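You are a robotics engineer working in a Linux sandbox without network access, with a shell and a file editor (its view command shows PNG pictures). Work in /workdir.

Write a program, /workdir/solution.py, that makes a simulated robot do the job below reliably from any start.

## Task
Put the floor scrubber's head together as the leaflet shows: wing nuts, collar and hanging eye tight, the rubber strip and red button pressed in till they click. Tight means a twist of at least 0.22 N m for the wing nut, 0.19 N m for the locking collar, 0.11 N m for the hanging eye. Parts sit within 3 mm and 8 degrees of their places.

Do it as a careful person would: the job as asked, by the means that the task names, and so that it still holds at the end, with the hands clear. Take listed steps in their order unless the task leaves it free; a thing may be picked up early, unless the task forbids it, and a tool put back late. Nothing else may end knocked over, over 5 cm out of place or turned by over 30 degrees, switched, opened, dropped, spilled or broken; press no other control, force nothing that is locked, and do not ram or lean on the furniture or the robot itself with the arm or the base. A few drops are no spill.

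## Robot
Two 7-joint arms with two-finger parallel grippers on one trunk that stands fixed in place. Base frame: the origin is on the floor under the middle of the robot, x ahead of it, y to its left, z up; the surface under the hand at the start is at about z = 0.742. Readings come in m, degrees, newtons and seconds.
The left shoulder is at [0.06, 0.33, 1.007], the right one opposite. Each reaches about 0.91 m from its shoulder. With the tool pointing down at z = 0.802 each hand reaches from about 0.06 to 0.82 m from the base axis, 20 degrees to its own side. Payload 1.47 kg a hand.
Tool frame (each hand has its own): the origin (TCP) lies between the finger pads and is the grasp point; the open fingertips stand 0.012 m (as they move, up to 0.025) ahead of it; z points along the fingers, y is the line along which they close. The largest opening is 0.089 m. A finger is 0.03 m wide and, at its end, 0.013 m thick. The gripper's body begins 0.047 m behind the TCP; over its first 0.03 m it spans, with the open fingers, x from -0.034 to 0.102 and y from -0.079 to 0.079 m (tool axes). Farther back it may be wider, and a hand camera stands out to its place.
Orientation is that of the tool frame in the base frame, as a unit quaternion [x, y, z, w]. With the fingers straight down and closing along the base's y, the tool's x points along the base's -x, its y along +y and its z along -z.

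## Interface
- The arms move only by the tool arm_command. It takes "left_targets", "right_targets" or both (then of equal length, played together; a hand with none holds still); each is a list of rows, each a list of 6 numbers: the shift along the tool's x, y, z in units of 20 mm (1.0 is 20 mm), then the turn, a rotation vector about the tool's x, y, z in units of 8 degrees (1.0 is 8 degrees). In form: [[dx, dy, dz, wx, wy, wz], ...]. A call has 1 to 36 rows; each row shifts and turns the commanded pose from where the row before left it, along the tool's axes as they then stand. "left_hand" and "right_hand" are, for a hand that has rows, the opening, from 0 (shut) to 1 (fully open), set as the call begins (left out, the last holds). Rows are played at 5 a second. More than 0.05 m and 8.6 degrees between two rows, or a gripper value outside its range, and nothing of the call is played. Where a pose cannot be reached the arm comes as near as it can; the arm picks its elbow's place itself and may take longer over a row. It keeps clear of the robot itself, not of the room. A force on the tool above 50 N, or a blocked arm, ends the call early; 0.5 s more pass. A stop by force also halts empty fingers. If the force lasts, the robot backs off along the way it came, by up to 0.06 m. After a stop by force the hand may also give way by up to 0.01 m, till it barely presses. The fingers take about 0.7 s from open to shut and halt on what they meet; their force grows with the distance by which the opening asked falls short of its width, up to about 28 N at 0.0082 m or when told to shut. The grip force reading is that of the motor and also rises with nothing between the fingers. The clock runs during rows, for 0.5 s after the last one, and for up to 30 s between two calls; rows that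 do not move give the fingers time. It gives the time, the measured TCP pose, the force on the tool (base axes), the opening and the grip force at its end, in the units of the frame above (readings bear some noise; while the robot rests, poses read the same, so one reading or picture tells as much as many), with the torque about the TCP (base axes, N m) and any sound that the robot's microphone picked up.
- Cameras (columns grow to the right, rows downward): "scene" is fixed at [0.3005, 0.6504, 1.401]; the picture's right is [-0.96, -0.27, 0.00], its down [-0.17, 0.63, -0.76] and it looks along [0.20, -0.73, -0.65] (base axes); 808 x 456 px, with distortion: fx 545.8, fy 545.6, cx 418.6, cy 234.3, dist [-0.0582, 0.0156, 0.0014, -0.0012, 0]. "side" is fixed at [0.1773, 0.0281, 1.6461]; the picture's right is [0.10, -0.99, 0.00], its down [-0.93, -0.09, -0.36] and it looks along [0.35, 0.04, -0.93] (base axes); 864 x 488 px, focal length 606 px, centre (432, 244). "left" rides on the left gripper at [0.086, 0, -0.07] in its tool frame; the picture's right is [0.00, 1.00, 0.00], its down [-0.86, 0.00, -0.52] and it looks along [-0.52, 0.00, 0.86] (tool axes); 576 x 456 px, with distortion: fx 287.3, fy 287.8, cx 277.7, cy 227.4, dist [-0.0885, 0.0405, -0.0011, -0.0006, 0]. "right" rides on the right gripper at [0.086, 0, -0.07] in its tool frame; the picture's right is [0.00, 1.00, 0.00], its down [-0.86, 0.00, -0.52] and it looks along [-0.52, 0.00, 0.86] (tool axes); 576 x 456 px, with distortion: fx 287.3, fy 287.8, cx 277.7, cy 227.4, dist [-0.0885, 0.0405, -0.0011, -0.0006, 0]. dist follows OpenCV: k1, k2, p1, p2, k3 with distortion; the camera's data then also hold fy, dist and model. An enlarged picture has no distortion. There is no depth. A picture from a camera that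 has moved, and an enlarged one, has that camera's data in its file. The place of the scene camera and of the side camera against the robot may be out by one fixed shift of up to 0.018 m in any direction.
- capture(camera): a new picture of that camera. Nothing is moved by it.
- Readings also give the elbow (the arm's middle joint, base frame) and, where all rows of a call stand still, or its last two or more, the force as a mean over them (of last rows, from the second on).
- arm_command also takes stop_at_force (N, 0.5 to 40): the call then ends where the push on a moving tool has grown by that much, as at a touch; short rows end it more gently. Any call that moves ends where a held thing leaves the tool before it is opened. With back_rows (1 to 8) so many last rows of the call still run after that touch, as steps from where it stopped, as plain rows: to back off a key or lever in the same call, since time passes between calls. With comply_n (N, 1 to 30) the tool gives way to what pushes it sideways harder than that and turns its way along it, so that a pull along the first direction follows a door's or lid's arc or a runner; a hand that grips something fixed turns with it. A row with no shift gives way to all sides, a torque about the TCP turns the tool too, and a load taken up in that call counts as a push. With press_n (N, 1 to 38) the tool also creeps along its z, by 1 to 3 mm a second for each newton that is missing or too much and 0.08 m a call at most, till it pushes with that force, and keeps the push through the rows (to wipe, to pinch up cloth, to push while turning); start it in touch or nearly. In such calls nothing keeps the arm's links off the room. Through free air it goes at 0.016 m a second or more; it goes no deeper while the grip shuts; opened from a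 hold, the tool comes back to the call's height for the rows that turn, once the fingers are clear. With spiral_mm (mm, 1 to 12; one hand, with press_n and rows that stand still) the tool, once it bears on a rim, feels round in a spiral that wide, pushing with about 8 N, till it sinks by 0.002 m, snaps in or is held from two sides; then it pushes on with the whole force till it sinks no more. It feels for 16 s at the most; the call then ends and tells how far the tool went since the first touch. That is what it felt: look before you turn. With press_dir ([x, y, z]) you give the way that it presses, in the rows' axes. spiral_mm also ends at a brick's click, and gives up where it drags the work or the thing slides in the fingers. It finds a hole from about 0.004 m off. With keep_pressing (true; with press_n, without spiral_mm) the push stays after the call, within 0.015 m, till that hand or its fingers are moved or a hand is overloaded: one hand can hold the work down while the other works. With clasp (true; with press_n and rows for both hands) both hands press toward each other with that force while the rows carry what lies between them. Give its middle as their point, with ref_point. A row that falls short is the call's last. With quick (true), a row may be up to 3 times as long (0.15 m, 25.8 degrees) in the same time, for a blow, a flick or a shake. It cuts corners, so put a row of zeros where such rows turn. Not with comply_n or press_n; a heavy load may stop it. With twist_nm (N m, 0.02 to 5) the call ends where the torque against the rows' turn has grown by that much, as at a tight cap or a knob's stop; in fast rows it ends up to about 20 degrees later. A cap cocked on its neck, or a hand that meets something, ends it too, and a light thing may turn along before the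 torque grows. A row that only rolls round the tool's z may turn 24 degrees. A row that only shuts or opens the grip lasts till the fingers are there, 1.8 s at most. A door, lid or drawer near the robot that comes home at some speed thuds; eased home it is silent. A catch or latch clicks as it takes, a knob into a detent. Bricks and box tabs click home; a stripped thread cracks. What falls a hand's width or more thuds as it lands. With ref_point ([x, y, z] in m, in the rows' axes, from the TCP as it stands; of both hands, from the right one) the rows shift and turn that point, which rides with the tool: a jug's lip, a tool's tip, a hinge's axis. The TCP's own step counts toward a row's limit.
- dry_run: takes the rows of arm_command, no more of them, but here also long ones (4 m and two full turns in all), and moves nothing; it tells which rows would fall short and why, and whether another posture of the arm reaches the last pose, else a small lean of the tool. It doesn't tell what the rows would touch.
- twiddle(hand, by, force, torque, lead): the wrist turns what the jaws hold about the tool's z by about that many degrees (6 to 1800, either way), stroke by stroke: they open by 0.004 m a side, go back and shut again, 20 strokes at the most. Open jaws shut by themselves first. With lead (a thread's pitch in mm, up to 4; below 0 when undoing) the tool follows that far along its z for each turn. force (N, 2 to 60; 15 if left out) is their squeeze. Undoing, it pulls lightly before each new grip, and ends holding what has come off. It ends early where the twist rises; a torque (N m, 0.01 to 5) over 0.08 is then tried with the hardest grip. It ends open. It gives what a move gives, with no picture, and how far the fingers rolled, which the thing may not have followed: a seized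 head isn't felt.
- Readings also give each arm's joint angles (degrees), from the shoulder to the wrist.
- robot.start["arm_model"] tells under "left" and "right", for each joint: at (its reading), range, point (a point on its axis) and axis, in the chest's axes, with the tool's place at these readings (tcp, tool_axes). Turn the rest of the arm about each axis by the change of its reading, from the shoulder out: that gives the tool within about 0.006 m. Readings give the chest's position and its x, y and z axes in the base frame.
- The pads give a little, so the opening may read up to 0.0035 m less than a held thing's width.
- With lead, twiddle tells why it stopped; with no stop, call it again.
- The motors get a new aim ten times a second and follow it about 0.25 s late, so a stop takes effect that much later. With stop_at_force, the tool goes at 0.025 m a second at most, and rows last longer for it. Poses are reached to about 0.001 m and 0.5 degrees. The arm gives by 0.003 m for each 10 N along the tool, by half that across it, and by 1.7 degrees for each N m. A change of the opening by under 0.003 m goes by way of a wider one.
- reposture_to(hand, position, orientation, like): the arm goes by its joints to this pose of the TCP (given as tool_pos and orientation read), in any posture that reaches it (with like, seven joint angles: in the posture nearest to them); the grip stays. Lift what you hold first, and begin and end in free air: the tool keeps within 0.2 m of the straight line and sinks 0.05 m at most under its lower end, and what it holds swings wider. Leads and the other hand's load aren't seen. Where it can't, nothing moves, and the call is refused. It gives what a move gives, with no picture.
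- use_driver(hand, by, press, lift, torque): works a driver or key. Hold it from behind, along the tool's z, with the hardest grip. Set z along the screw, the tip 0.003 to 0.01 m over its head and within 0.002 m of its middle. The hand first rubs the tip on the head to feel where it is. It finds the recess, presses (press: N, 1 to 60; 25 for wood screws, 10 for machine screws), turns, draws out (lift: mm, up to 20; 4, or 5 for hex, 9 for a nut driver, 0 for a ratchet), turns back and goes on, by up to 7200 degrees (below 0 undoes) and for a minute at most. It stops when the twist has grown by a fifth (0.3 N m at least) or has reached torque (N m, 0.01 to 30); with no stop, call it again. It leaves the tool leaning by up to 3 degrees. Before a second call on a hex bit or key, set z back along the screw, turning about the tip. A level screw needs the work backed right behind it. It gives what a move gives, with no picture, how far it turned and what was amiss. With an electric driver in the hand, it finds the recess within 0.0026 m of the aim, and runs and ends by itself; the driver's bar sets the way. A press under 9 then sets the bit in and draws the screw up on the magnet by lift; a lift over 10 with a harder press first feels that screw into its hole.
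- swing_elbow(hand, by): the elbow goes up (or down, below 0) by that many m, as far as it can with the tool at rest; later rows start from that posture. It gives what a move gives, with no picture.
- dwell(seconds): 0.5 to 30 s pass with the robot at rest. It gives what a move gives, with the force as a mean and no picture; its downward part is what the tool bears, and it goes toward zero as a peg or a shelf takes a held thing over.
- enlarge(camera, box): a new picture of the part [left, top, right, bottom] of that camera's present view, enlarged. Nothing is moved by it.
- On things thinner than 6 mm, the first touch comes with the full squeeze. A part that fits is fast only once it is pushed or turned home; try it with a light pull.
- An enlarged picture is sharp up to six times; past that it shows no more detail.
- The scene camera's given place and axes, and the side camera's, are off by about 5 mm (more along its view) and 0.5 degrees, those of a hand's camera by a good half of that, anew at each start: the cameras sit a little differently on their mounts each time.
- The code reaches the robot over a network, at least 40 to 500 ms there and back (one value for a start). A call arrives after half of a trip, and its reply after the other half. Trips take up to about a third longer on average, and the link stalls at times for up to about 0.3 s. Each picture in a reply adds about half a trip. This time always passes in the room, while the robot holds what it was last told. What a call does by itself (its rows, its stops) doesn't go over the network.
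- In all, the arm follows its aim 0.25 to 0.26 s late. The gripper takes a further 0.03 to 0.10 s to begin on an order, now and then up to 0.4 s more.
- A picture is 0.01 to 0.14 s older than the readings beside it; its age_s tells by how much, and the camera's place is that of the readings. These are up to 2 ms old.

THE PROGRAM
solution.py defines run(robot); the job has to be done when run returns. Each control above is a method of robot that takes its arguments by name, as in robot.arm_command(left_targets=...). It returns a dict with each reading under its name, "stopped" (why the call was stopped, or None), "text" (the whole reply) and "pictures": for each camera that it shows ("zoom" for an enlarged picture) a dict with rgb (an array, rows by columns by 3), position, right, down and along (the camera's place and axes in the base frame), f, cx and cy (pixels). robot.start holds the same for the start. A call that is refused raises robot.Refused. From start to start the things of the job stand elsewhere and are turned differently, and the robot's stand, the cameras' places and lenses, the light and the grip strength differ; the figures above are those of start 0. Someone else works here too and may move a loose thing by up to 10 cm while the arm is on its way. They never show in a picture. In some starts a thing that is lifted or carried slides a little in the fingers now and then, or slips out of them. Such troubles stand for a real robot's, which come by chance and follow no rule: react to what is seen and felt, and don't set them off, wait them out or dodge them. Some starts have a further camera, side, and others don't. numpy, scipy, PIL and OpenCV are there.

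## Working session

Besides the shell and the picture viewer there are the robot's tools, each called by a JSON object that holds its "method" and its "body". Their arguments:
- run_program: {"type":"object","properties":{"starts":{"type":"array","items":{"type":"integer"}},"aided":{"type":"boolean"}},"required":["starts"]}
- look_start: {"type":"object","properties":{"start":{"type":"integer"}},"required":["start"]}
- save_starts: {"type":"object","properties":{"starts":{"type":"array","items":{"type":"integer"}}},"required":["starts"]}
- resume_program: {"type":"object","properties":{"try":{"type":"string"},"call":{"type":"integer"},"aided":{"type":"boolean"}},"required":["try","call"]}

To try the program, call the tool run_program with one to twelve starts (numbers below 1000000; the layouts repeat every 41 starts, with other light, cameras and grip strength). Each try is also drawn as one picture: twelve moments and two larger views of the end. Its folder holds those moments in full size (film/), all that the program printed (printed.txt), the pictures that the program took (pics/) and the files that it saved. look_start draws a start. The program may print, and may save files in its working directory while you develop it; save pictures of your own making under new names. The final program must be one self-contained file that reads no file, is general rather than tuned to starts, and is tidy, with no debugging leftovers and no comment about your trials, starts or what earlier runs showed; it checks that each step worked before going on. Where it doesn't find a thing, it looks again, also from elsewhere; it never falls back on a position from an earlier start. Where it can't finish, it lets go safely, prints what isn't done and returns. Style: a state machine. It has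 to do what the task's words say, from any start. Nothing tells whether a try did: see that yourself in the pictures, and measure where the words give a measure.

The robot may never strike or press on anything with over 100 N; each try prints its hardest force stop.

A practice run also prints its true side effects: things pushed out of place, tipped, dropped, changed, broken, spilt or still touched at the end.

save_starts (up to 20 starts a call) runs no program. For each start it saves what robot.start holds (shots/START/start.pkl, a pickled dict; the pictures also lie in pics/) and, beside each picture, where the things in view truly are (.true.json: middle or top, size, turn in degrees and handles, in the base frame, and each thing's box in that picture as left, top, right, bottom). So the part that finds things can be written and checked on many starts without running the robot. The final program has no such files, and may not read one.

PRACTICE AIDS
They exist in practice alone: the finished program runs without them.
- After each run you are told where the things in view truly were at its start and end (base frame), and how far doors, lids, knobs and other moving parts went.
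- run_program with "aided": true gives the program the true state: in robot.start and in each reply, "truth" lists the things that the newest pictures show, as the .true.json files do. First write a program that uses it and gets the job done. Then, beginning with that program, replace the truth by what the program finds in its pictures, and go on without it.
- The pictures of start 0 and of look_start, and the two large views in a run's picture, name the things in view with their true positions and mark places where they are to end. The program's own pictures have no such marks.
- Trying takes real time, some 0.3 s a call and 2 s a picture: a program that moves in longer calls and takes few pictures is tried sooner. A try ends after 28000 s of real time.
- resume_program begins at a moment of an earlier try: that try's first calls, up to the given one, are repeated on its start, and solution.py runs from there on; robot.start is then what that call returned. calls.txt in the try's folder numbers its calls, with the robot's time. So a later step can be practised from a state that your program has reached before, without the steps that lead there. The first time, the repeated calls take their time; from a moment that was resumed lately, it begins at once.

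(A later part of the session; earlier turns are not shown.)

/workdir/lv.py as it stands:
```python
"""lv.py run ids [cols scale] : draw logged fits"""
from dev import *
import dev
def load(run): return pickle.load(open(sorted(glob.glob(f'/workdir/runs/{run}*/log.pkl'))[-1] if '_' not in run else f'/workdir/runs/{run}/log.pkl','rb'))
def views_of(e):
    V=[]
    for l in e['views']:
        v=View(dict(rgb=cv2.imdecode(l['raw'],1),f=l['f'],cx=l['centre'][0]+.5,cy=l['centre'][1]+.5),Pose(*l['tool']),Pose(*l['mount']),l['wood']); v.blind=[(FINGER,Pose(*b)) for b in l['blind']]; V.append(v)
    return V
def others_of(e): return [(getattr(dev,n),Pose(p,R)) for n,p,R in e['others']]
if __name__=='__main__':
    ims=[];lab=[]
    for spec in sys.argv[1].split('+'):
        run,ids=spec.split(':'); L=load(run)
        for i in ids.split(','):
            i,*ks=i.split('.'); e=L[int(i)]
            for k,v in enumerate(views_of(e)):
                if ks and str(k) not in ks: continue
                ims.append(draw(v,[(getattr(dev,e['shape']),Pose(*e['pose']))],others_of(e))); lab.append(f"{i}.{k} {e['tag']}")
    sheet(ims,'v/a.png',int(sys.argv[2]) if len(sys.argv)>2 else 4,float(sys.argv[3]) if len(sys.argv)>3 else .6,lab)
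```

{"method": "run_program", "body": {"starts": [61,62,41,46,52,53,64,109,42,63], "aided": true}}

```text
start 61: the program ran to its end; ended at 1459 s after 711 calls; force stops 0; side effects: none; picture: runs/037_start61/film.png
truly, at the start (base frame, m): scrubber block middle [0.696, 0.118, 0.78], turned -89.0 degrees; socket plate middle [0.59, 0.25, 0.766], turned -95.0 degrees; collet middle [0.616, 0.093, 0.755], turned -87.0 degrees; wing nut middle [0.658, 0.289, 0.754], turned -25.0 degrees; wing nut middle [0.663, -0.064, 0.754], turned -18.0 degrees; locking collar middle [0.602, 0.035, 0.755], turned -98.0 degrees; rubber strip middle [0.76, 0.19, 0.76], turned -90.0 degrees; colour button middle [0.563, -0.041, 0.753], turned 114.0 degrees; hanging eye middle [0.593, -0.087, 0.763], turned -163.0 degrees; rail post middle [0.515, -0.188, 0.827], turned -90.0 degrees; short peg middle [0.36, -0.188, 0.782], turned -90.0 degrees; short peg middle [0.425, -0.188, 0.782], turned -90.0 degrees; rail post middle [0.515, -0.248, 0.827], turned -90.0 degrees; short peg middle [0.36, -0.245, 0.782], turned -90.0 degrees; short peg middle [0.425, -0.245, 0.782], turned -90.0 degrees; new washer middle [0.625, 0.43, 0.757], turned -90.0 degrees
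truly, at the end (base frame, m): scrubber block middle [0.697, 0.114, 0.78], turned -89.0 degrees; socket plate middle [0.691, 0.115, 0.818], turned -89.0 degrees; collet middle [0.691, 0.115, 0.838], turned -163.0 degrees; wing nut middle [0.689, 0.174, 0.811], turned -36.0 degrees; wing nut middle [0.691, 0.054, 0.811], turned -102.0 degrees; locking collar middle [0.691, 0.115, 0.842], turned -87.0 degrees; rubber strip middle [0.718, 0.115, 0.802], turned 91.0 degrees; colour button middle [0.692, -0.004, 0.797], turned 80.0 degrees; hanging eye middle [0.688, 0.232, 0.805], turned -173.0 degrees; cross handle middle [0.662, 0.565, 0.888], turned -90.0 degrees; chrome shroud middle [0.662, 0.565, 0.855], turned -90.0 degrees; cloth rail middle [0.58, -0.45, 0.759], turned -90.0 degrees; tap stand middle [0.66, 0.565, 0.793], turned -90.0 degrees; new washer middle [0.625, 0.43, 0.757], turned -90.0 degrees; drainer frame middle [0.425, -0.45, 0.76], turned -90.0 degrees; plate drainer leaflet middle [0.789, -0.45, 0.873], turned -90.0 degrees
wing nut, screw: the hand could not turn back
rubber strip, pick: it has been moved
The scrubber head is put together.

start 62: the program ran to its end; ended at 1505 s after 702 calls; force stops 0; side effects: none; picture: runs/037_start62/film.png
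truly, at the start (base frame, m): scrubber block middle [0.697, 0.134, 0.78], turned -90.0 degrees; socket plate middle [0.614, 0.322, 0.766], turned 81.0 degrees; collet middle [0.625, 0.069, 0.755], turned -44.0 degrees; wing nut middle [0.689, 0.376, 0.754], turned 140.0 degrees; wing nut middle [0.662, -0.047, 0.754], turned -103.0 degrees; locking collar middle [0.739, -0.104, 0.755], turned -77.0 degrees; rubber strip middle [0.76, 0.19, 0.76], turned -90.0 degrees; colour button middle [0.621, 0.145, 0.753], turned 171.0 degrees; hanging eye middle [0.573, -0.086, 0.749], turned 88.0 degrees; rail post middle [0.515, -0.188, 0.827], turned -90.0 degrees; rail post middle [0.515, -0.248, 0.827], turned -90.0 degrees; short peg middle [0.425, -0.188, 0.782], turned -90.0 degrees; short peg middle [0.36, -0.188, 0.782], turned -90.0 degrees; short peg middle [0.425, -0.245, 0.782], turned -90.0 degrees; short peg middle [0.36, -0.245, 0.782], turned -90.0 degrees; new washer middle [0.625, 0.43, 0.757], turned -90.0 degrees
truly, at the end (base frame, m): scrubber block middle [0.676, 0.137, 0.78], turned -90.0 degrees; socket plate middle [0.67, 0.137, 0.818], turned 90.0 degrees; collet middle [0.669, 0.136, 0.838], turned -150.0 degrees; wing nut middle [0.669, 0.197, 0.811], turned -40.0 degrees; wing nut middle [0.67, 0.077, 0.811], turned -130.0 degrees; locking collar middle [0.67, 0.137, 0.842], turned -24.0 degrees; rubber strip middle [0.697, 0.137, 0.802], turned -90.0 degrees; colour button middle [0.67, 0.019, 0.797], turned 92.0 degrees; hanging eye middle [0.668, 0.255, 0.805], turned -164.0 degrees; cross handle middle [0.662, 0.565, 0.888], turned -90.0 degrees; chrome shroud middle [0.662, 0.565, 0.855], turned -90.0 degrees; brass headgear middle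 [0.662, 0.565, 0.863], turned -90.0 degrees; cloth rail middle [0.58, -0.45, 0.759], turned -90.0 degrees; tap stand middle [0.66, 0.565, 0.793], turned -90.0 degrees; new washer middle [0.625, 0.43, 0.757], turned -90.0 degrees; drainer frame middle [0.425, -0.45, 0.76], turned -90.0 degrees
The scrubber head is put together.

start 41: the program ran to its end; ended at 1544 s after 742 calls; force stops 0; side effects: none; picture: runs/037_start41/film.png
truly, at the start (base frame, m): scrubber block middle [0.593, 0.029, 0.78], turned -88.0 degrees; socket plate middle [0.504, 0.17, 0.766], turned -87.0 degrees; collet middle [0.526, 0.054, 0.755], turned -95.0 degrees; wing nut middle [0.519, 0.286, 0.752], turned 131.0 degrees; wing nut middle [0.463, -0.052, 0.754], turned -107.0 degrees; locking collar middle [0.522, -0.036, 0.755], turned -93.0 degrees; rubber strip middle [0.66, 0.14, 0.76], turned -90.0 degrees; colour button middle [0.655, -0.084, 0.753], turned 175.0 degrees; hanging eye middle [0.612, -0.16, 0.763], turned -98.0 degrees; rail post middle [0.415, -0.238, 0.827], turned -90.0 degrees; rail post middle [0.415, -0.298, 0.827], turned -90.0 degrees; short peg middle [0.325, -0.238, 0.782], turned -90.0 degrees; short peg middle [0.325, -0.295, 0.782], turned -90.0 degrees; short peg middle [0.26, -0.238, 0.782], turned -90.0 degrees; short peg middle [0.26, -0.295, 0.782], turned -90.0 degrees; new washer middle [0.525, 0.38, 0.757], turned -90.0 degrees
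truly, at the end (base frame, m): scrubber block middle [0.589, 0.026, 0.78], turned -90.0 degrees; socket plate middle [0.582, 0.026, 0.818], turned -90.0 degrees; collet middle [0.582, 0.026, 0.838], turned 71.0 degrees; wing nut middle [0.582, 0.086, 0.811], turned -54.0 degrees; wing nut middle [0.582, -0.034, 0.811], turned 99.0 degrees; locking collar middle [0.582, 0.026, 0.842], turned 173.0 degrees; rubber strip middle [0.61, 0.026, 0.802], turned 90.0 degrees; colour button middle [0.582, -0.092, 0.797], turned -58.0 degrees; hanging eye middle [0.582, 0.144, 0.805], turned -41.0 degrees; cross handle middle [0.562, 0.515, 0.888], turned -90.0 degrees; chrome shroud middle [0.562, 0.515, 0.855], turned -90.0 degrees; brass headgear middle [0.562, 0.515, 0.863], turned -90.0 degrees; plate drainer leaflet middle [0.696, -0.502, 0.873], turned -92.0 degrees; tap stand middle [0.56, 0.515, 0.793], turned -90.0 degrees; cloth rail middle [0.48, -0.5, 0.759], turned -90.0 degrees; spare tap leaflet middle [0.786, 0.515, 0.873], turned -90.0 degrees
wing nut, pick: the fingers did not close on it as expected
red button, carry: the part slipped out of the fingers
The scrubber head is put together.

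start 46: the program ran to its end; ended at 2558 s after 1018 calls; force stops 0; side effects: none; picture: runs/037_start46/film.png
truly, at the start (base frame, m): scrubber block middle [0.583, 0.0, 0.78], turned -88.0 degrees; socket plate middle [0.512, 0.13, 0.766], turned -90.0 degrees; collet middle [0.47, -0.163, 0.755], turned -72.0 degrees; wing nut middle [0.636, 0.317, 0.754], turned -128.0 degrees; wing nut middle [0.497, -0.234, 0.75], turned 87.0 degrees; locking collar middle [0.617, 0.182, 0.755], turned 98.0 degrees; rubber strip middle [0.66, 0.09, 0.76], turned -90.0 degrees; colour button middle [0.544, -0.185, 0.753], turned -90.0 degrees; hanging eye middle [0.61, -0.161, 0.763], turned 170.0 degrees; rail post middle [0.415, -0.288, 0.827], turned -90.0 degrees; rail post middle [0.415, -0.348, 0.827], turned -90.0 degrees; short peg middle [0.325, -0.288, 0.782], turned -90.0 degrees; short peg middle [0.325, -0.345, 0.782], turned -90.0 degrees; plate drainer leaflet middle [0.689, -0.55, 0.873], turned -90.0 degrees; cloth rail middle [0.48, -0.55, 0.759], turned -90.0 degrees; short peg middle [0.26, -0.288, 0.782], turned -90.0 degrees
truly, at the end (base frame, m): scrubber block middle [0.583, -0.004, 0.78], turned -89.0 degrees; socket plate middle [0.576, -0.005, 0.818], turned -89.0 degrees; collet middle [0.576, -0.004, 0.838], turned -158.0 degrees; wing nut middle [0.575, 0.056, 0.811], turned 131.0 degrees; wing nut middle [0.577, -0.064, 0.811], turned 98.0 degrees; locking collar middle [0.576, -0.005, 0.842], turned 62.0 degrees; rubber strip middle [0.604, -0.004, 0.802], turned -89.0 degrees; colour button middle [0.578, -0.122, 0.797], turned -11.0 degrees; hanging eye middle [0.574, 0.114, 0.805], turned 94.0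 degrees; cross handle middle [0.562, 0.465, 0.888], turned -90.0 degrees; chrome shroud middle [0.562, 0.465, 0.855], turned -90.0 degrees; plate drainer leaflet middle [0.689, -0.55, 0.873], turned -90.0 degrees; tap stand middle [0.56, 0.465, 0.793], turned -90.0 degrees; cloth rail middle [0.48, -0.55, 0.759], turned -90.0 degrees; spare tap leaflet middle [0.786, 0.465, 0.873], turned -90.0 degrees; rail post middle [0.415, -0.348, 0.827], turned -90.0 degrees
socket plate, look: it is not where it was seen
red button, pick: the fingers met something on the way down
red button, pick: the fingers met something on the way down
red button, pick: the fingers met something on the way down
red button, pick: the fingers met something on the way down
red button, pick: the fingers met something on the way down
red button, pick: the fingers met something on the way down
red button, pick: the fingers met something on the way down
The scrubber head is put together.

start 52: the program ran to its end; ended at 1313 s after 676 calls; force stops 0; side effects: none; picture: runs/037_start52/film.png
truly, at the start (base frame, m): scrubber block middle [0.706, -0.05, 0.78], turned -89.0 degrees; socket plate middle [0.609, 0.071, 0.766], turned -84.0 degrees; collet middle [0.628, -0.039, 0.755], turned -89.0 degrees; wing nut middle [0.711, 0.245, 0.754], turned 169.0 degrees; wing nut middle [0.664, -0.277, 0.75], turned -25.0 degrees; locking collar middle [0.571, -0.161, 0.755], turned 80.0 degrees; rubber strip middle [0.76, 0.04, 0.76], turned -90.0 degrees; colour button middle [0.679, -0.233, 0.753], turned -154.0 degrees; hanging eye middle [0.631, -0.169, 0.763], turned 103.0 degrees; rail post middle [0.515, -0.338, 0.827], turned -90.0 degrees; short peg middle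 [0.425, -0.338, 0.782], turned -90.0 degrees; short peg middle [0.36, -0.338, 0.782], turned -90.0 degrees; rail post middle [0.515, -0.398, 0.827], turned -90.0 degrees; short peg middle [0.425, -0.395, 0.782], turned -90.0 degrees; short peg middle [0.36, -0.395, 0.782], turned -90.0 degrees
truly, at the end (base frame, m): scrubber block middle [0.686, -0.045, 0.78], turned -90.0 degrees; socket plate middle [0.679, -0.045, 0.818], turned -90.0 degrees; collet middle [0.679, -0.045, 0.838], turned -30.0 degrees; wing nut middle [0.679, 0.015, 0.811], turned 21.0 degrees; wing nut middle [0.679, -0.105, 0.811], turned -75.0 degrees; locking collar middle [0.679, -0.045, 0.842], turned 170.0 degrees; rubber strip middle [0.707, -0.045, 0.802], turned -90.0 degrees; colour button middle [0.679, -0.163, 0.797], turned -47.0 degrees; hanging eye middle [0.679, 0.073, 0.805], turned 122.0 degrees; cross handle middle [0.662, 0.415, 0.888], turned -90.0 degrees; chrome shroud middle [0.662, 0.415, 0.855], turned -90.0 degrees; rail post middle [0.515, -0.398, 0.827], turned -90.0 degrees; rail post middle [0.515, -0.338, 0.827], turned -90.0 degrees; cloth rail middle [0.58, -0.6, 0.759], turned -90.0 degrees; scrap dish middle [0.645, 0.57, 0.755], turned -90.0 degrees; tap stand middle [0.66, 0.415, 0.793], turned -90.0 degrees
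The scrubber head is put together.

start 53: the program ran to its end; ended at 1161 s after 622 calls; force stops 0; side effects: none; picture: runs/037_start53/film.png
truly, at the start (base frame, m): scrubber block middle [0.685, 0.099, 0.78], turned -91.0 degrees; socket plate middle [0.612, 0.23, 0.766], turned -90.0 degrees; collet middle [0.594, 0.094, 0.755], turned -19.0 degrees; wing nut middle [0.71, 0.282, 0.754], turned -53.0 degrees; wing nut middle [0.711, -0.105, 0.754], turned -15.0 degrees; locking collar middle [0.57, 0.019, 0.755], turned -56.0 degrees; rubber strip middle [0.76, 0.19, 0.76], turned -90.0 degrees; colour button middle [0.751, 0.007, 0.753], turned 130.0 degrees; hanging eye middle [0.633, -0.067, 0.763], turned 5.0 degrees; rail post middle [0.515, -0.188, 0.827], turned -90.0 degrees; rail post middle [0.515, -0.248, 0.827], turned -90.0 degrees; short peg middle [0.425, -0.188, 0.782], turned -90.0 degrees; short peg middle [0.36, -0.188, 0.782], turned -90.0 degrees; short peg middle [0.425, -0.245, 0.782], turned -90.0 degrees; short peg middle [0.36, -0.245, 0.782], turned -90.0 degrees; new washer middle [0.625, 0.43, 0.757], turned -90.0 degrees
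truly, at the end (base frame, m): scrubber block middle [0.681, 0.094, 0.78], turned -92.0 degrees; socket plate middle [0.675, 0.093, 0.818], turned -92.0 degrees; collet middle [0.676, 0.094, 0.838], turned -60.0 degrees; wing nut middle [0.677, 0.154, 0.811], turned 140.0 degrees; wing nut middle [0.672, 0.034, 0.811], turned -89.0 degrees; locking collar middle [0.675, 0.093, 0.842], turned -39.0 degrees; rubber strip middle [0.702, 0.093, 0.802], turned 88.0 degrees; colour button middle [0.67, -0.024, 0.797], turned 85.0 degrees; hanging eye middle [0.679, 0.212, 0.805], turned 3.0 degrees; cross handle middle [0.662, 0.565, 0.888], turned -90.0 degrees; chrome shroud middle [0.662, 0.565, 0.855], turned -90.0 degrees; brass headgear middle [0.662, 0.565, 0.863], turned -90.0 degrees; cloth rail middle [0.58, -0.45, 0.759], turned -90.0 degrees; tap stand middle [0.66, 0.565, 0.793], turned -90.0 degrees; new washer middle [0.625, 0.43, 0.757], turned -90.0 degrees; plate drainer leaflet middle [0.789, -0.45, 0.873], turned -90.0 degrees
The scrubber head is put together.

start 64: the program ran to its end; ended at 2020 s after 827 calls; force stops 0; side effects: scrub block on the floor; picture: runs/037_start64/film.png
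truly, at the start (base frame, m): scrubber block middle [0.639, 0.015, 0.78], turned -85.0 degrees; socket plate middle [0.562, 0.13, 0.766], turned -90.0 degrees; collet middle [0.611, -0.165, 0.755], turned 176.0 degrees; wing nut middle [0.514, 0.112, 0.754], turned -112.0 degrees; wing nut middle [0.7, -0.174, 0.754], turned 45.0 degrees; locking collar middle [0.614, -0.231, 0.754], turned -168.0 degrees; rubber strip middle [0.71, 0.09, 0.76], turned -90.0 degrees; colour button middle [0.564, 0.031, 0.753], turned -179.0 degrees; hanging eye middle [0.672, -0.234, 0.759], turned -1.0 degrees; rail post middle [0.465, -0.288, 0.827], turned -90.0 degrees; rail post middle [0.465, -0.348, 0.827], turned -90.0 degrees; short peg middle [0.375, -0.288, 0.782], turned -90.0 degrees; short peg middle [0.31, -0.288, 0.782], turned -90.0 degrees; short peg middle [0.375, -0.345, 0.782], turned -90.0 degrees; short peg middle [0.31, -0.345, 0.782], turned -90.0 degrees; new washer middle [0.575, 0.33, 0.757], turned -90.0 degrees
truly, at the end (base frame, m): scrubber block middle [0.328, 0.0, 0.036], turned 53.0 degrees; socket plate middle [0.334, -0.003, 0.074], turned 53.0 degrees; collet middle [0.334, -0.003, 0.094], turned -7.0 degrees; wing nut middle [0.298, -0.052, 0.067], turned -93.0 degrees; wing nut middle [0.369, 0.044, 0.067], turned -120.0 degrees; locking collar middle [0.334, -0.003, 0.098], turned 53.0 degrees; rubber strip middle [0.71, 0.09, 0.76], turned -90.0 degrees; colour button middle [0.564, 0.031, 0.753], turned -179.0 degrees; hanging eye middle [0.263, -0.098, 0.065], turned -179.0 degrees; cross handle middle [0.612, 0.465, 0.888], turned -90.0 degrees; chrome shroud middle [0.612, 0.465, 0.855], turned -90.0 degrees; brass headgear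 middle [0.612, 0.465, 0.863], turned -90.0 degrees; plate drainer leaflet middle [0.739, -0.55, 0.873], turned -90.0 degrees; tap stand middle [0.61, 0.465, 0.793], turned -90.0 degrees; cloth rail middle [0.53, -0.55, 0.759], turned -90.0 degrees; rail post middle [0.465, -0.348, 0.827], turned -90.0 degrees
hanging eye, carry: the part turned between the fingers
hanging eye, insert: the part turned between the fingers
hanging eye, look: it is not where it was seen
hanging eye, nudge: no hand can get at it as it lies
hanging eye, carry: the block is not where it was
hanging eye, look: it was not seen
hanging eye, look: it was not seen
hanging eye, look: it was not seen
hanging eye, look: it was not seen
hanging eye, look: it was not seen
Not done: hanging eye, red button, rubber strip

start 109: the program ran to its end; ended at 1741 s after 758 calls; force stops 0; side effects: none; picture: runs/037_start109/film.png
truly, at the start (base frame, m): scrubber block middle [0.593, -0.08, 0.78], turned -91.0 degrees; socket plate middle [0.556, 0.181, 0.766], turned 85.0 degrees; collet middle [0.5, -0.111, 0.755], turned 152.0 degrees; wing nut middle [0.65, 0.222, 0.754], turned 55.0 degrees; wing nut middle [0.611, -0.296, 0.75], turned 154.0 degrees; locking collar middle [0.47, -0.286, 0.755], turned -76.0 degrees; rubber strip middle [0.66, 0.04, 0.76], turned -90.0 degrees; colour button middle [0.528, 0.001, 0.753], turned -28.0 degrees; hanging eye middle [0.541, -0.254, 0.749], turned 176.0 degrees; rail post middle [0.415, -0.338, 0.827], turned -90.0 degrees; rail post middle [0.415, -0.398, 0.827], turned -90.0 degrees; short peg middle [0.325, -0.338, 0.782], turned -90.0 degrees; short peg middle [0.26, -0.338, 0.782], turned -90.0 degrees; short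 peg middle [0.325, -0.395, 0.782], turned -90.0 degrees; floor scrubber leaflet middle [0.786, -0.045, 0.873], turned -90.0 degrees; new washer middle [0.525, 0.28, 0.757], turned -90.0 degrees
truly, at the end (base frame, m): scrubber block middle [0.591, -0.083, 0.78], turned -90.0 degrees; socket plate middle [0.585, -0.084, 0.818], turned 90.0 degrees; collet middle [0.586, -0.083, 0.838], turned 121.0 degrees; wing nut middle [0.585, -0.023, 0.811], turned -55.0 degrees; wing nut middle [0.584, -0.143, 0.811], turned 97.0 degrees; locking collar middle [0.585, -0.084, 0.842], turned -107.0 degrees; rubber strip middle [0.612, -0.084, 0.802], turned -90.0 degrees; colour button middle [0.583, -0.201, 0.797], turned 44.0 degrees; hanging eye middle [0.585, 0.035, 0.805], turned 0.0 degrees; cross handle middle [0.562, 0.415, 0.888], turned -90.0 degrees; chrome shroud middle [0.562, 0.415, 0.855], turned -90.0 degrees; plate drainer leaflet middle [0.689, -0.6, 0.873], turned -90.0 degrees; tap stand middle [0.56, 0.415, 0.793], turned -90.0 degrees; rail post middle [0.415, -0.398, 0.827], turned -90.0 degrees; scrap dish middle [0.545, 0.57, 0.755], turned -90.0 degrees; cloth rail middle [0.48, -0.6, 0.759], turned -90.0 degrees
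hanging eye, carry: the part turned between the fingers
rubber strip, pick: it has been moved
The scrubber head is put together.

start 42: the program ran to its end; ended at 1310 s after 678 calls; force stops 0; side effects: none; picture: runs/037_start42/film.png
truly, at the start (base frame, m): scrubber block middle [0.641, 0.033, 0.78], turned -84.0 degrees; socket plate middle [0.562, 0.132, 0.766], turned -88.0 degrees; collet middle [0.706, 0.24, 0.755], turned 122.0 degrees; wing nut middle [0.699, 0.29, 0.754], turned -3.0 degrees; wing nut middle [0.708, -0.058, 0.754], turned -86.0 degrees; locking collar middle [0.554, -0.034, 0.755], turned -27.0 degrees; rubber strip middle [0.71, 0.09, 0.76], turned -90.0 degrees; colour button middle [0.513, 0.111, 0.753], turned 49.0 degrees; hanging eye middle [0.603, -0.194, 0.763], turned 11.0 degrees; rail post middle [0.465, -0.288, 0.827], turned -90.0 degrees; short peg middle [0.375, -0.288, 0.782], turned -90.0 degrees; rail post middle [0.465, -0.348, 0.827], turned -90.0 degrees; short peg middle [0.31, -0.288, 0.782], turned -90.0 degrees; short peg middle [0.375, -0.345, 0.782], turned -90.0 degrees; short peg middle [0.31, -0.345, 0.782], turned -90.0 degrees; cross handle middle [0.612, 0.465, 0.888], turned -90.0 degrees
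truly, at the end (base frame, m): scrubber block middle [0.642, 0.028, 0.78], turned -86.0 degrees; socket plate middle [0.635, 0.028, 0.818], turned -86.0 degrees; collet middle [0.635, 0.029, 0.838], turned 70.0 degrees; wing nut middle [0.631, 0.087, 0.811], turned -50.0 degrees; wing nut middle [0.64, -0.032, 0.811], turned -77.0 degrees; locking collar middle [0.635, 0.028, 0.842], turned 77.0 degrees; rubber strip middle [0.663, 0.03, 0.802], turned 95.0 degrees; colour button middle [0.644, -0.09, 0.797], turned 4.0 degrees; hanging eye middle [0.626, 0.145, 0.805], turned -41.0 degrees; cross handle middle [0.612, 0.465, 0.888], turned -90.0 degrees; chrome shroud middle [0.612, 0.465, 0.855], turned -90.0 degrees; tap stand middle [0.61, 0.465, 0.793], turned -90.0 degrees; plate drainer leaflet middle [0.739, -0.55, 0.873], turned -90.0 degrees; cloth rail middle [0.53, -0.55, 0.759], turned -90.0 degrees; rail post middle [0.465, -0.348, 0.827], turned -90.0 degrees; scrap dish middle [0.595, 0.62, 0.755], turned -90.0 degrees
rubber strip, pick: the fingers met something on the way down
The scrubber head is put together.

start 63: the program ran to its end; ended at 1200 s after 634 calls; force stops 0; side effects: none; picture: runs/037_start63/film.png
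truly, at the start (base frame, m): scrubber block middle [0.639, 0.017, 0.78], turned -90.0 degrees; socket plate middle [0.544, 0.217, 0.766], turned -76.0 degrees; collet middle [0.628, 0.302, 0.755], turned 18.0 degrees; wing nut middle [0.622, 0.185, 0.754], turned -35.0 degrees; wing nut middle [0.704, -0.218, 0.754], turned -138.0 degrees; locking collar middle [0.56, -0.026, 0.755], turned -84.0 degrees; rubber strip middle [0.71, 0.09, 0.76], turned -90.0 degrees; colour button middle [0.702, -0.106, 0.753], turned -83.0 degrees; hanging eye middle [0.617, -0.167, 0.763], turned 104.0 degrees; rail post middle [0.465, -0.288, 0.827], turned -90.0 degrees; short peg middle [0.375, -0.288, 0.782], turned -90.0 degrees; rail post middle [0.465, -0.348, 0.827], turned -90.0 degrees; short peg middle [0.31, -0.288, 0.782], turned -90.0 degrees; short peg middle [0.375, -0.345, 0.782], turned -90.0 degrees; short peg middle [0.31, -0.345, 0.782], turned -90.0 degrees; cross handle middle [0.612, 0.465, 0.888], turned -90.0 degrees
truly, at the end (base frame, m): scrubber block middle [0.639, 0.013, 0.78], turned -92.0 degrees; socket plate middle [0.632, 0.013, 0.818], turned -92.0 degrees; collet middle [0.632, 0.013, 0.838], turned 15.0 degrees; wing nut middle [0.634, 0.073, 0.811], turned 124.0 degrees; wing nut middle [0.63, -0.047, 0.811], turned -86.0 degrees; locking collar middle [0.632, 0.013, 0.842], turned -33.0 degrees; rubber strip middle [0.66, 0.012, 0.802], turned 88.0 degrees; colour button middle [0.628, -0.105, 0.797], turned -143.0 degrees; hanging eye middle [0.636, 0.131, 0.805], turned 141.0 degrees; cross handle middle [0.612, 0.465, 0.888], turned -90.0 degrees; chrome shroud middle [0.612, 0.465, 0.855], turned -90.0 degrees; tap stand middle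 [0.61, 0.465, 0.793], turned -90.0 degrees; plate drainer leaflet middle [0.739, -0.55, 0.873], turned -90.0 degrees; cloth rail middle [0.53, -0.55, 0.759], turned -90.0 degrees; rail post middle [0.465, -0.348, 0.827], turned -90.0 degrees; scrap dish middle [0.595, 0.62, 0.755], turned -90.0 degrees
The scrubber head is put together.
```

```bash
cd /workdir; awk '/LOOK hanging eye/{f=1} f' runs/037_start64/dev.txt | head -130 | cut -c1-200
```

```text
[995s real 2200 sim 1033 c454] LOOK hanging eye
      part #59 q0.72 [ 672.13 -233.79  739.5 ] yaw -1.1 tilt 0.0 err[ 0.13  0.21 -1.43] tt0
[1013s real 2218 sim 1042 c459] PLAN hanging eye
[1013s real 2220 sim 1042 c460] PICK hanging eye
      right cost 2.3 w25.5 point in tool [-0.    0.   18.37] lean 8 picklean 8 spin 80 (180, 0) side 0
      feel 3 free off [-0.97 -0.02  0.43] F [ 0.6  0.6 -1.1] 
      feel 2.5 free off [-0.27  0.58 -0.77] F [ 0.7  0.4 -0.8] 
      grip w 25.7 ff 27.2
      hand #60 q0.30 d[-0.16 -1.3  -0.77] r[-2.34 -0.03 -0.98] err[-0.77 -0.56 -1.11] tt4
[1034s real 2237 sim 1052 c467] CARRY hanging eye
      left j [-15.9  10.1  -5.4  92.7   1.   77.3  -0.7] p [ 555.2  517.7 1039.6] aimgap 0.1 F [ 1.  -0.2  0.3]
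      right j [ 29.5  55.9  18.4  55.3 -15.2  62.7  11. ] p [622.5 131.  854.6] aimgap 0.1 F [ 0.3  0.3 -0.2]
hanging eye, carry: the part turned between the fingers
[1045s real 2244 sim 1058 c468] RECOVER hanging eye
      feel 3 TOUCH off [0.29 0.02 1.71] F [-0.2 -0.3  1.1] held [-326.88  169.26  -49.7 ] yaw 53.7 tilt 0.1
[1058s real 2254 sim 1068 c474] SURVEY hanging eye
[1101s real 2336 sim 1104 c500] SORT hanging eye
      STRIP #61 q0.35 moved [ 0.44 -3.7 ] -0.27
      hanging eye [ 664.89 -238.05  748.81] yaw -171.2 tilt 98.7 err[-0.84 -0.4   0.08] tt90
      red button [564.04  30.97 743.39] yaw 3.0 tilt 0.0 err[ 0.04 -0.03 -0.61] tt0
      rubber strip [710.62  90.98 744.  ] yaw 89.9 tilt 0.0 err[0.62 0.98 0.  ] tt0
[1101s real 2399 sim 1104 c500] CHOOSE hanging eye
[1101s real 2399 sim 1104 c500] LOOK hanging eye
      part #62 q0.70 [ 667.   -238.54  745.38] yaw -166.8 tilt 89.5 err[-0.12 -0.94 -0.47] tt90
[1144s real 2425 sim 1122 c504] PLAN hanging eye
[1144s real 2440 sim 1122 c505] PICK hanging eye
      right cost 8.6 w4.2 point in tool [-12.5   -0.    19.57] lean -74 picklean 16 spin -85 (0, 0) side None
      feel 3 free off [-0.41  0.69 -0.3 ] F [ 0.9 -0.5 -0.7] 
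      feel 2.5 TOUCH off [-0.11 -0.81  1.66] F [-0.4  0.2 -0.1] 
      grip w 4.9 ff 26.2
      hand #63 q0.50 d[-0.35  0.33 -0.38] r[-0.46  0.94  1.64] err[ 0.3  -0.13 -0.2 ] tt90
[1172s real 2455 sim 1133 c512] SET_DOWN hanging eye
      feel 3 free off [-0.05 -0.72  0.27] F [ 0.4 -0.6  0.3] 
      feel 2 TOUCH off [ 0.35 -0.57  5.27] F [ 0.2  0.1 -0.3] 
[1187s real 2466 sim 1143 c517] LOOK hanging eye
      part #64 q0.57 [565.6  -34.55 751.19] yaw -88.2 tilt 98.7 err[ 0.74 -0.11 -0.54] tt99
[1195s real 2486 sim 1149 c521] PLAN hanging eye
      reposture_to right [-33.2  11.1  13.4] [-21.3  11.3   0.5]
[1211s real 2498 sim 1157 c524] PICK hanging eye
      left cost 22.4 w25.5 point in tool [-12.5    0.    22.37] lean -42 picklean 57 spin 40 (180, 0) side 0
      feel 3 free off [ 0.3  -0.72  1.1 ] F [0.  0.4 0.4] 
      feel 2.5 TOUCH off [0.3  0.38 1.67] F [-0.1 -0.1  0.4] 
      grip w 25.6 ff 27.9
      hand #65 q0.67 d[-0.36 -0.06 -0.35] r[ 0.15  0.5  -0.08] err[ 0.44  0.63 -1.01] tt98
[1228s real 2511 sim 1168 c532] CARRY hanging eye
      BLOCK #66 q0.71 moved [ 0.94 -0.35] 0.28
      hand #67 q0.65 d[ 0.01 -0.05  0.03] r[ 0.15 -0.14 -0.12] err[-1.03 -0.57 -0.85] tt42
      hand #68 q0.69 d[ 0.01 -0.05  0.04] r[-0.47 -0.19  0.35] err[-0.16 -1.36 -0.31] tt1
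[1240s real 2529 sim 1182 c539] INSERT hanging eye
      left j [-38.6  44.3  51.  109.1  16.   35.3  83.8] p [622.4 156.5 823.3] aimgap 0.0 F [-0.8  1.1  0.7]
      right j [-21.4  11.3   0.5  91.    0.1  78.   -0.2] p [ 560.  -520.1 1040. ] aimgap 0.1 F [ 0.  -0.8 -0.6]
hanging eye, insert: the part turned between the fingers
[1246s real 2534 sim 1187 c541] RECOVER hanging eye
      feel 3 TOUCH off [ 0.2   0.69 22.34] F [-1.2  0.3 -0.1] held [ 72.43 159.   -17.33] yaw -94.5 tilt 98.9
[1260s real 2554 sim 1207 c547] SURVEY hanging eye
      reposture_to left [127.2  47.4 -91.7] [101.2   4.9 -55.9]
      reposture_to left [122.1 -36.  -79.7] [ 38.6   2.  -23.5]
      reposture_to left [ 20.9  15.2 -48.2] [-19.2  11.1  -1.9]
[1311s real 2678 sim 1255 c577] SORT hanging eye
      STRIP #69 q0.39 moved [ 0.91 -3.96] -0.12
      hanging eye [570.57 -30.24 754.66] yaw -69.8 tilt 101.0 err[  4.82  -7.08 -14.79] tt91
      red button [564.66  30.41 743.71] yaw 0.4 tilt 0.0 err[ 0.66 -0.59 -0.29] tt0
      rubber strip [710.88  91.44 744.  ] yaw 90.1 tilt 0.0 err[0.88 1.44 0.  ] tt0
[1311s real 2737 sim 1255 c577] CHOOSE hanging eye
[1311s real 2737 sim 1255 c577] LOOK hanging eye
      part #70 q0.17 [574.47 -28.07 749.59] yaw -70.9 tilt 96.7 err[  8.35  -4.43 -18.52] tt91
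      left j [ 15.7  35.1  25.4  91.1 -17.3  57.7 -50.2] p [550.9 -23.4 852.1] aimgap 0.1 F [0.6 0.7 0.6]
      right j [-21.4  10.9   0.6  91.8   0.1  77.6   0.2] p [ 558.  -519.4 1038.2] aimgap 0.3 F [ 0.3 -0.1  0. ]
hanging eye, look: it is not where it was seen
[1363s real 2768 sim 1279 c582] RECOVER hanging eye
[1370s real 2771 sim 1282 c583] SURVEY hanging eye
[1408s real 2856 sim 1321 c612] SORT hanging eye
      STRIP #71 q0.35 moved [ 1.02 -3.66] -0.30
      hanging eye [547.95 -29.9  744.38] yaw 8.1 tilt 7.1 err[-3.15 -1.68 -3.69] tt91
      red button [564.56  30.16 743.79] yaw 0.9 tilt 0.0 err[ 0.56 -0.84 -0.21] tt0
      rubber strip [710.58  91.55 744.  ] yaw 89.9 tilt 0.0 err[0.58 1.55 0.  ] tt0
[1408s real 2905 sim 1321 c612] CHOOSE hanging eye
[1408s real 2905 sim 1321 c612] LOOK hanging eye
      part #72 q0.23 [554.35 -23.06 745.1 ] yaw 2.6 tilt 32.7 err[-2.26 -0.16 -5.68] tt91
[1450s real 2929 sim 1338 c616] NUDGE hanging eye
      left j [-19.2  10.5  -2.   92.2   0.4  77.   -0.3] p [ 558.5  520.7 1040.1] aimgap 0.1 F [ 0.1 -1.3 -0.7]
      right j [ 36.2  18.8  -3.1 123.    0.6  23.2  91.2] p [525.1 -28.6 827.9] aimgap 0.1 F [-0.9  0.6 -0.9]
hanging eye, nudge: no hand can get at it as it lies
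[1450s real 2929 sim 1338 c616] RECOVER hanging eye
[1459s real 2933 sim 1342 c618] SURVEY hanging eye
      reposture_to right [  1.1  12.5 -25.4] [-19.4  11.1  -1.7]
[1504s real 3025 sim 1388 c645] SORT hanging eye
      STRIP #73 q0.34 moved [ 1.13 -2.93] -0.15
      hanging eye [552.54 -21.92 745.33] yaw 4.9 tilt 28.3 err[-2.52  1.03 -4.76] tt91
      red button [564.92  29.96 743.84] yaw 7.0 tilt 0.0 err[ 0.92 -1.04 -0.16] tt0
      rubber strip [709.85  91.66 744.  ] yaw 90.0 tilt 0.0 err[-0.15  1.66  0.  ] tt0
[1504s real 3063 sim 1388 c645] CHOOSE hanging eye
[1504s real 3063 sim 1388 c645] LOOK hanging eye
      part #74 q0.50 [558.55 -19.52 749.9 ] yaw -8.1 tilt 46.7 err[-0.96  1.58 -3.71] tt91
[1547s real 3090 sim 1406 c649] PLAN hanging eye
      reposture_to right [ -1.4  12.2 -22. ] [-19.8  11.2  -1. ]
[1568s real 3112 sim 1414 c655] PICK hanging eye
      left cost 14.2 w4.6 point in tool [ 9.    0.   18.09] lean -16 picklean 34 spin 44 (180, 0) side 0
      feel 3 free off [ 0.5  -0.21 -0.07] F [-0.4  0.  -0.8] 
      feel 2.5 free off [-0.02 -0.81  0.32] F [ 1.  -0.3  0.2] 
      grip w 4.8 ff 26.6
      hand #75 q0.34 d[-0.01 -0.29 -7.54] r[ -1.05 -20.05   1.24] err[-5.03 -1.03  0.95] tt90
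[1587s real 3131 sim 1427 c664] CARRY hanging eye
      BLOCK #76 q0.08 moved [1.   8.48] 3.26
      left j [ -3.8  47.6  50.   86.  -35.9  61.1 -55.5] p [584.6 -16.2 846.9] aimgap 0.5 F [-0.6 -0.3  1.3]
      right j [-19.7  11.   -1.2  91.5   0.1  77.4   0. ] p [ 560.2 -520.  1039.9] aimgap 0.6 F [0.8 0.3 0.2]
hanging eye, carry: the block is not where it was
[1597s real 3161 sim 1448 c668] RECOVER hanging eye
      feel 3 TOUCH off [-0.4   1.17 25.93] F [-3.3  1.8  1.1] held [ 94.45  71.3  -20.86] yaw -12.1 tilt 3.6
      !! left arm_command  ['heard: thud, thud']
[1618s real 3201 sim 1488 c674] SURVEY hanging eye
      reposture_to left [-24.8  25.4  65. ] [22.9 13.6  3.4]
      reposture_to left [  1.7  12.4 -25.9] [-16.6  11.3  -4.9]
[1660s real 3272 sim 1525 c702] SORT hanging eye
      STRIP #77 q0.41 moved [ 0.05 -3.83] 0.00
      hanging eye NOT FOUND
      red button [554.15  29.96 751.69] yaw 88.8 tilt 96.9 err[-0.92 -1.19 -2.39] tt0
      rubber strip [710.75  90.58 744.  ] yaw 90.2 tilt 0.0 err[0.75 0.58 0.  ] tt0
[1660s real 3289 sim 1525 c702] CHOOSE hanging eye
[1660s real 3289 sim 1525 c702] LOOK hanging eye
      left j [-16.3  11.   -4.9  91.5   0.8  77.4  -0.6] p [ 560.   519.9 1039.9] aimgap 0.3 F [-0.6  0.  -0.4]
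      right j [ 7.2 10.9  9.1 86.4 -3.5 77.3 16.9] p [ 597.6 -190.6 1080.8] aimgap 0.1 F [-0.1  0.1  0.6]
hanging eye, look: it was not seen
[1660s real 3289 sim 1525 c702] RECOVER hanging eye
[1696s real 3300 sim 1536 c704] SURVEY hanging eye
[1740s real 3374 sim 1570 c734] SORT hanging eye
      STRIP #78 q0.31 moved [-0.47 -4.11] -0.17
      hanging eye NOT FOUND
      red button [563.62  30.28 743.16] yaw -7.7 tilt 0.0 err[-0.38 -0.72 -0.84] tt0
      rubber strip [711.03  90.06 744.  ] yaw 90.0 tilt 0.0 err[1.03 0.06 0.  ] tt0
```

View /workdir/runs/037_start64/film.png

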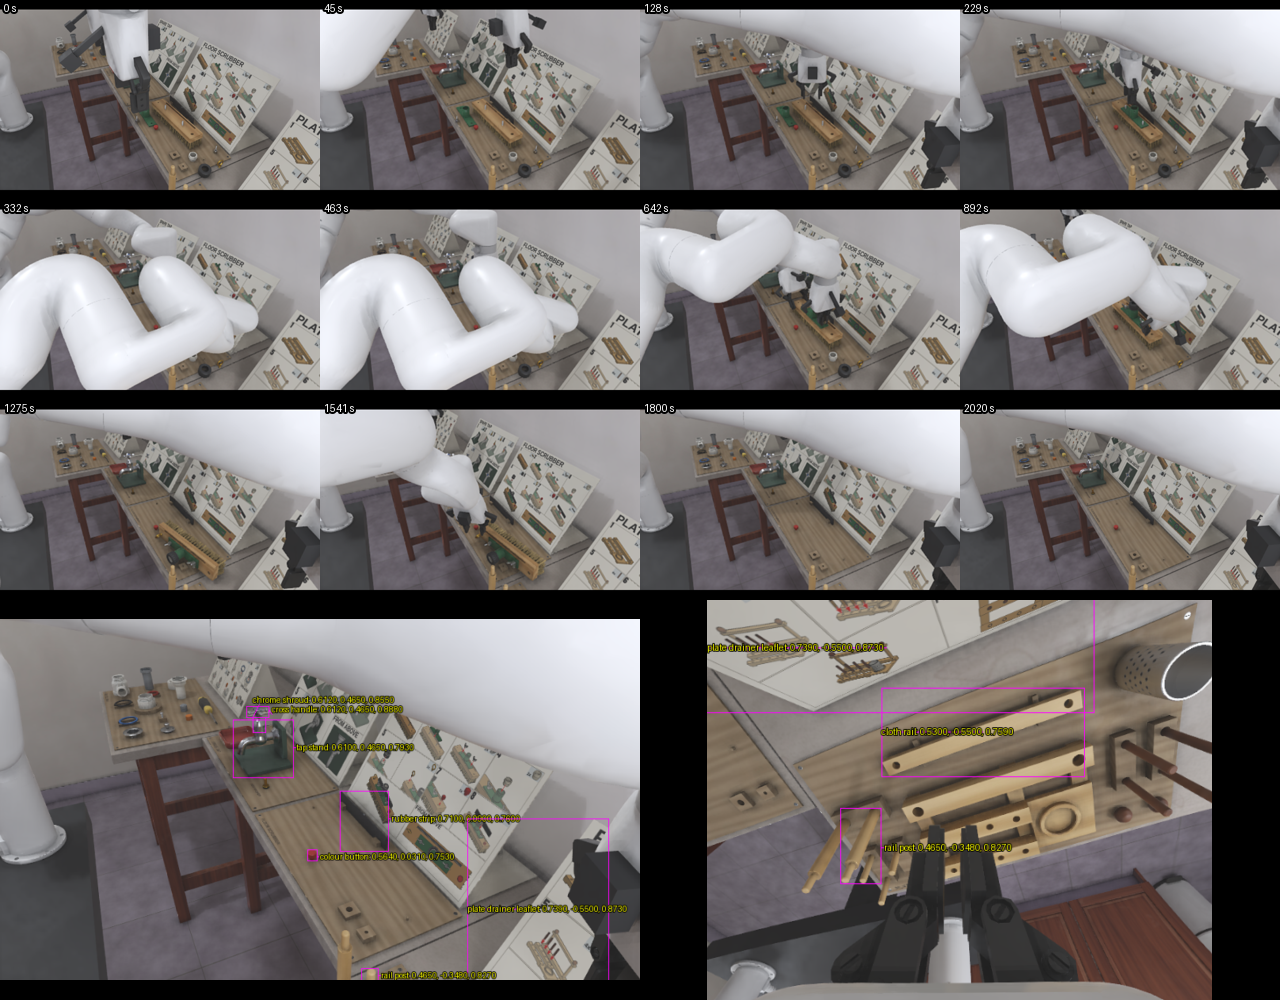

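```bash
cd /workdir; ls runs/037_start64; ls runs/037_start64/film; sed -n '525,560p' runs/037_start64/calls.txt | cut -c1-260; export OMP_NUM_THREADS=1 OPENBLAS_NUM_THREADS=1; python lv.py 037_start64:59.0,60,65,67,68,70.0,70.1,74.0,75 3 0.7
```

```text
calls.txt
dev.txt
film
film.png
log.pkl
pics
printed.txt
solution.py
00_0s.png
01_45s.png
02_128s.png
03_229s.png
04_332s.png
05_463s.png
06_642s.png
07_892s.png
08_1275s.png
09_1541s.png
10_1800s.png
11_2020s.png
525 1217.7 s arm_command
526 1218.0 s enlarge
527 1221.1 s arm_command
528 1222.3 s arm_command
529 1224.8 s arm_command
530 1226.0 s arm_command
531 1228.3 s arm_command
532 1228.8 s enlarge
533 1233.2 s arm_command
534 1233.5 s enlarge
535 1233.9 s enlarge
536 1234.4 s enlarge
537 1235.8 s enlarge
538 1240.5 s arm_command
539 1240.9 s enlarge
540 1243.4 s arm_command
541 1246.1 s arm_command
542 1247.7 s arm_command
543 1253.4 s arm_command
544 1255.2 s arm_command
545 1256.4 s arm_command
546 1258.1 s arm_command
547 1259.7 s arm_command
548 1262.3 s arm_command
549 1265.4 s reposture_to
550 1272.3 s arm_command
551 1272.6 s enlarge
552 1273.2 s enlarge
553 1273.8 s enlarge
554 1274.4 s enlarge
555 1276.4 s arm_command
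556 1279.5 s reposture_to
557 1285.3 s arm_command
558 1285.6 s enlarge
559 1286.3 s enlarge
560 1286.9 s enlarge
```

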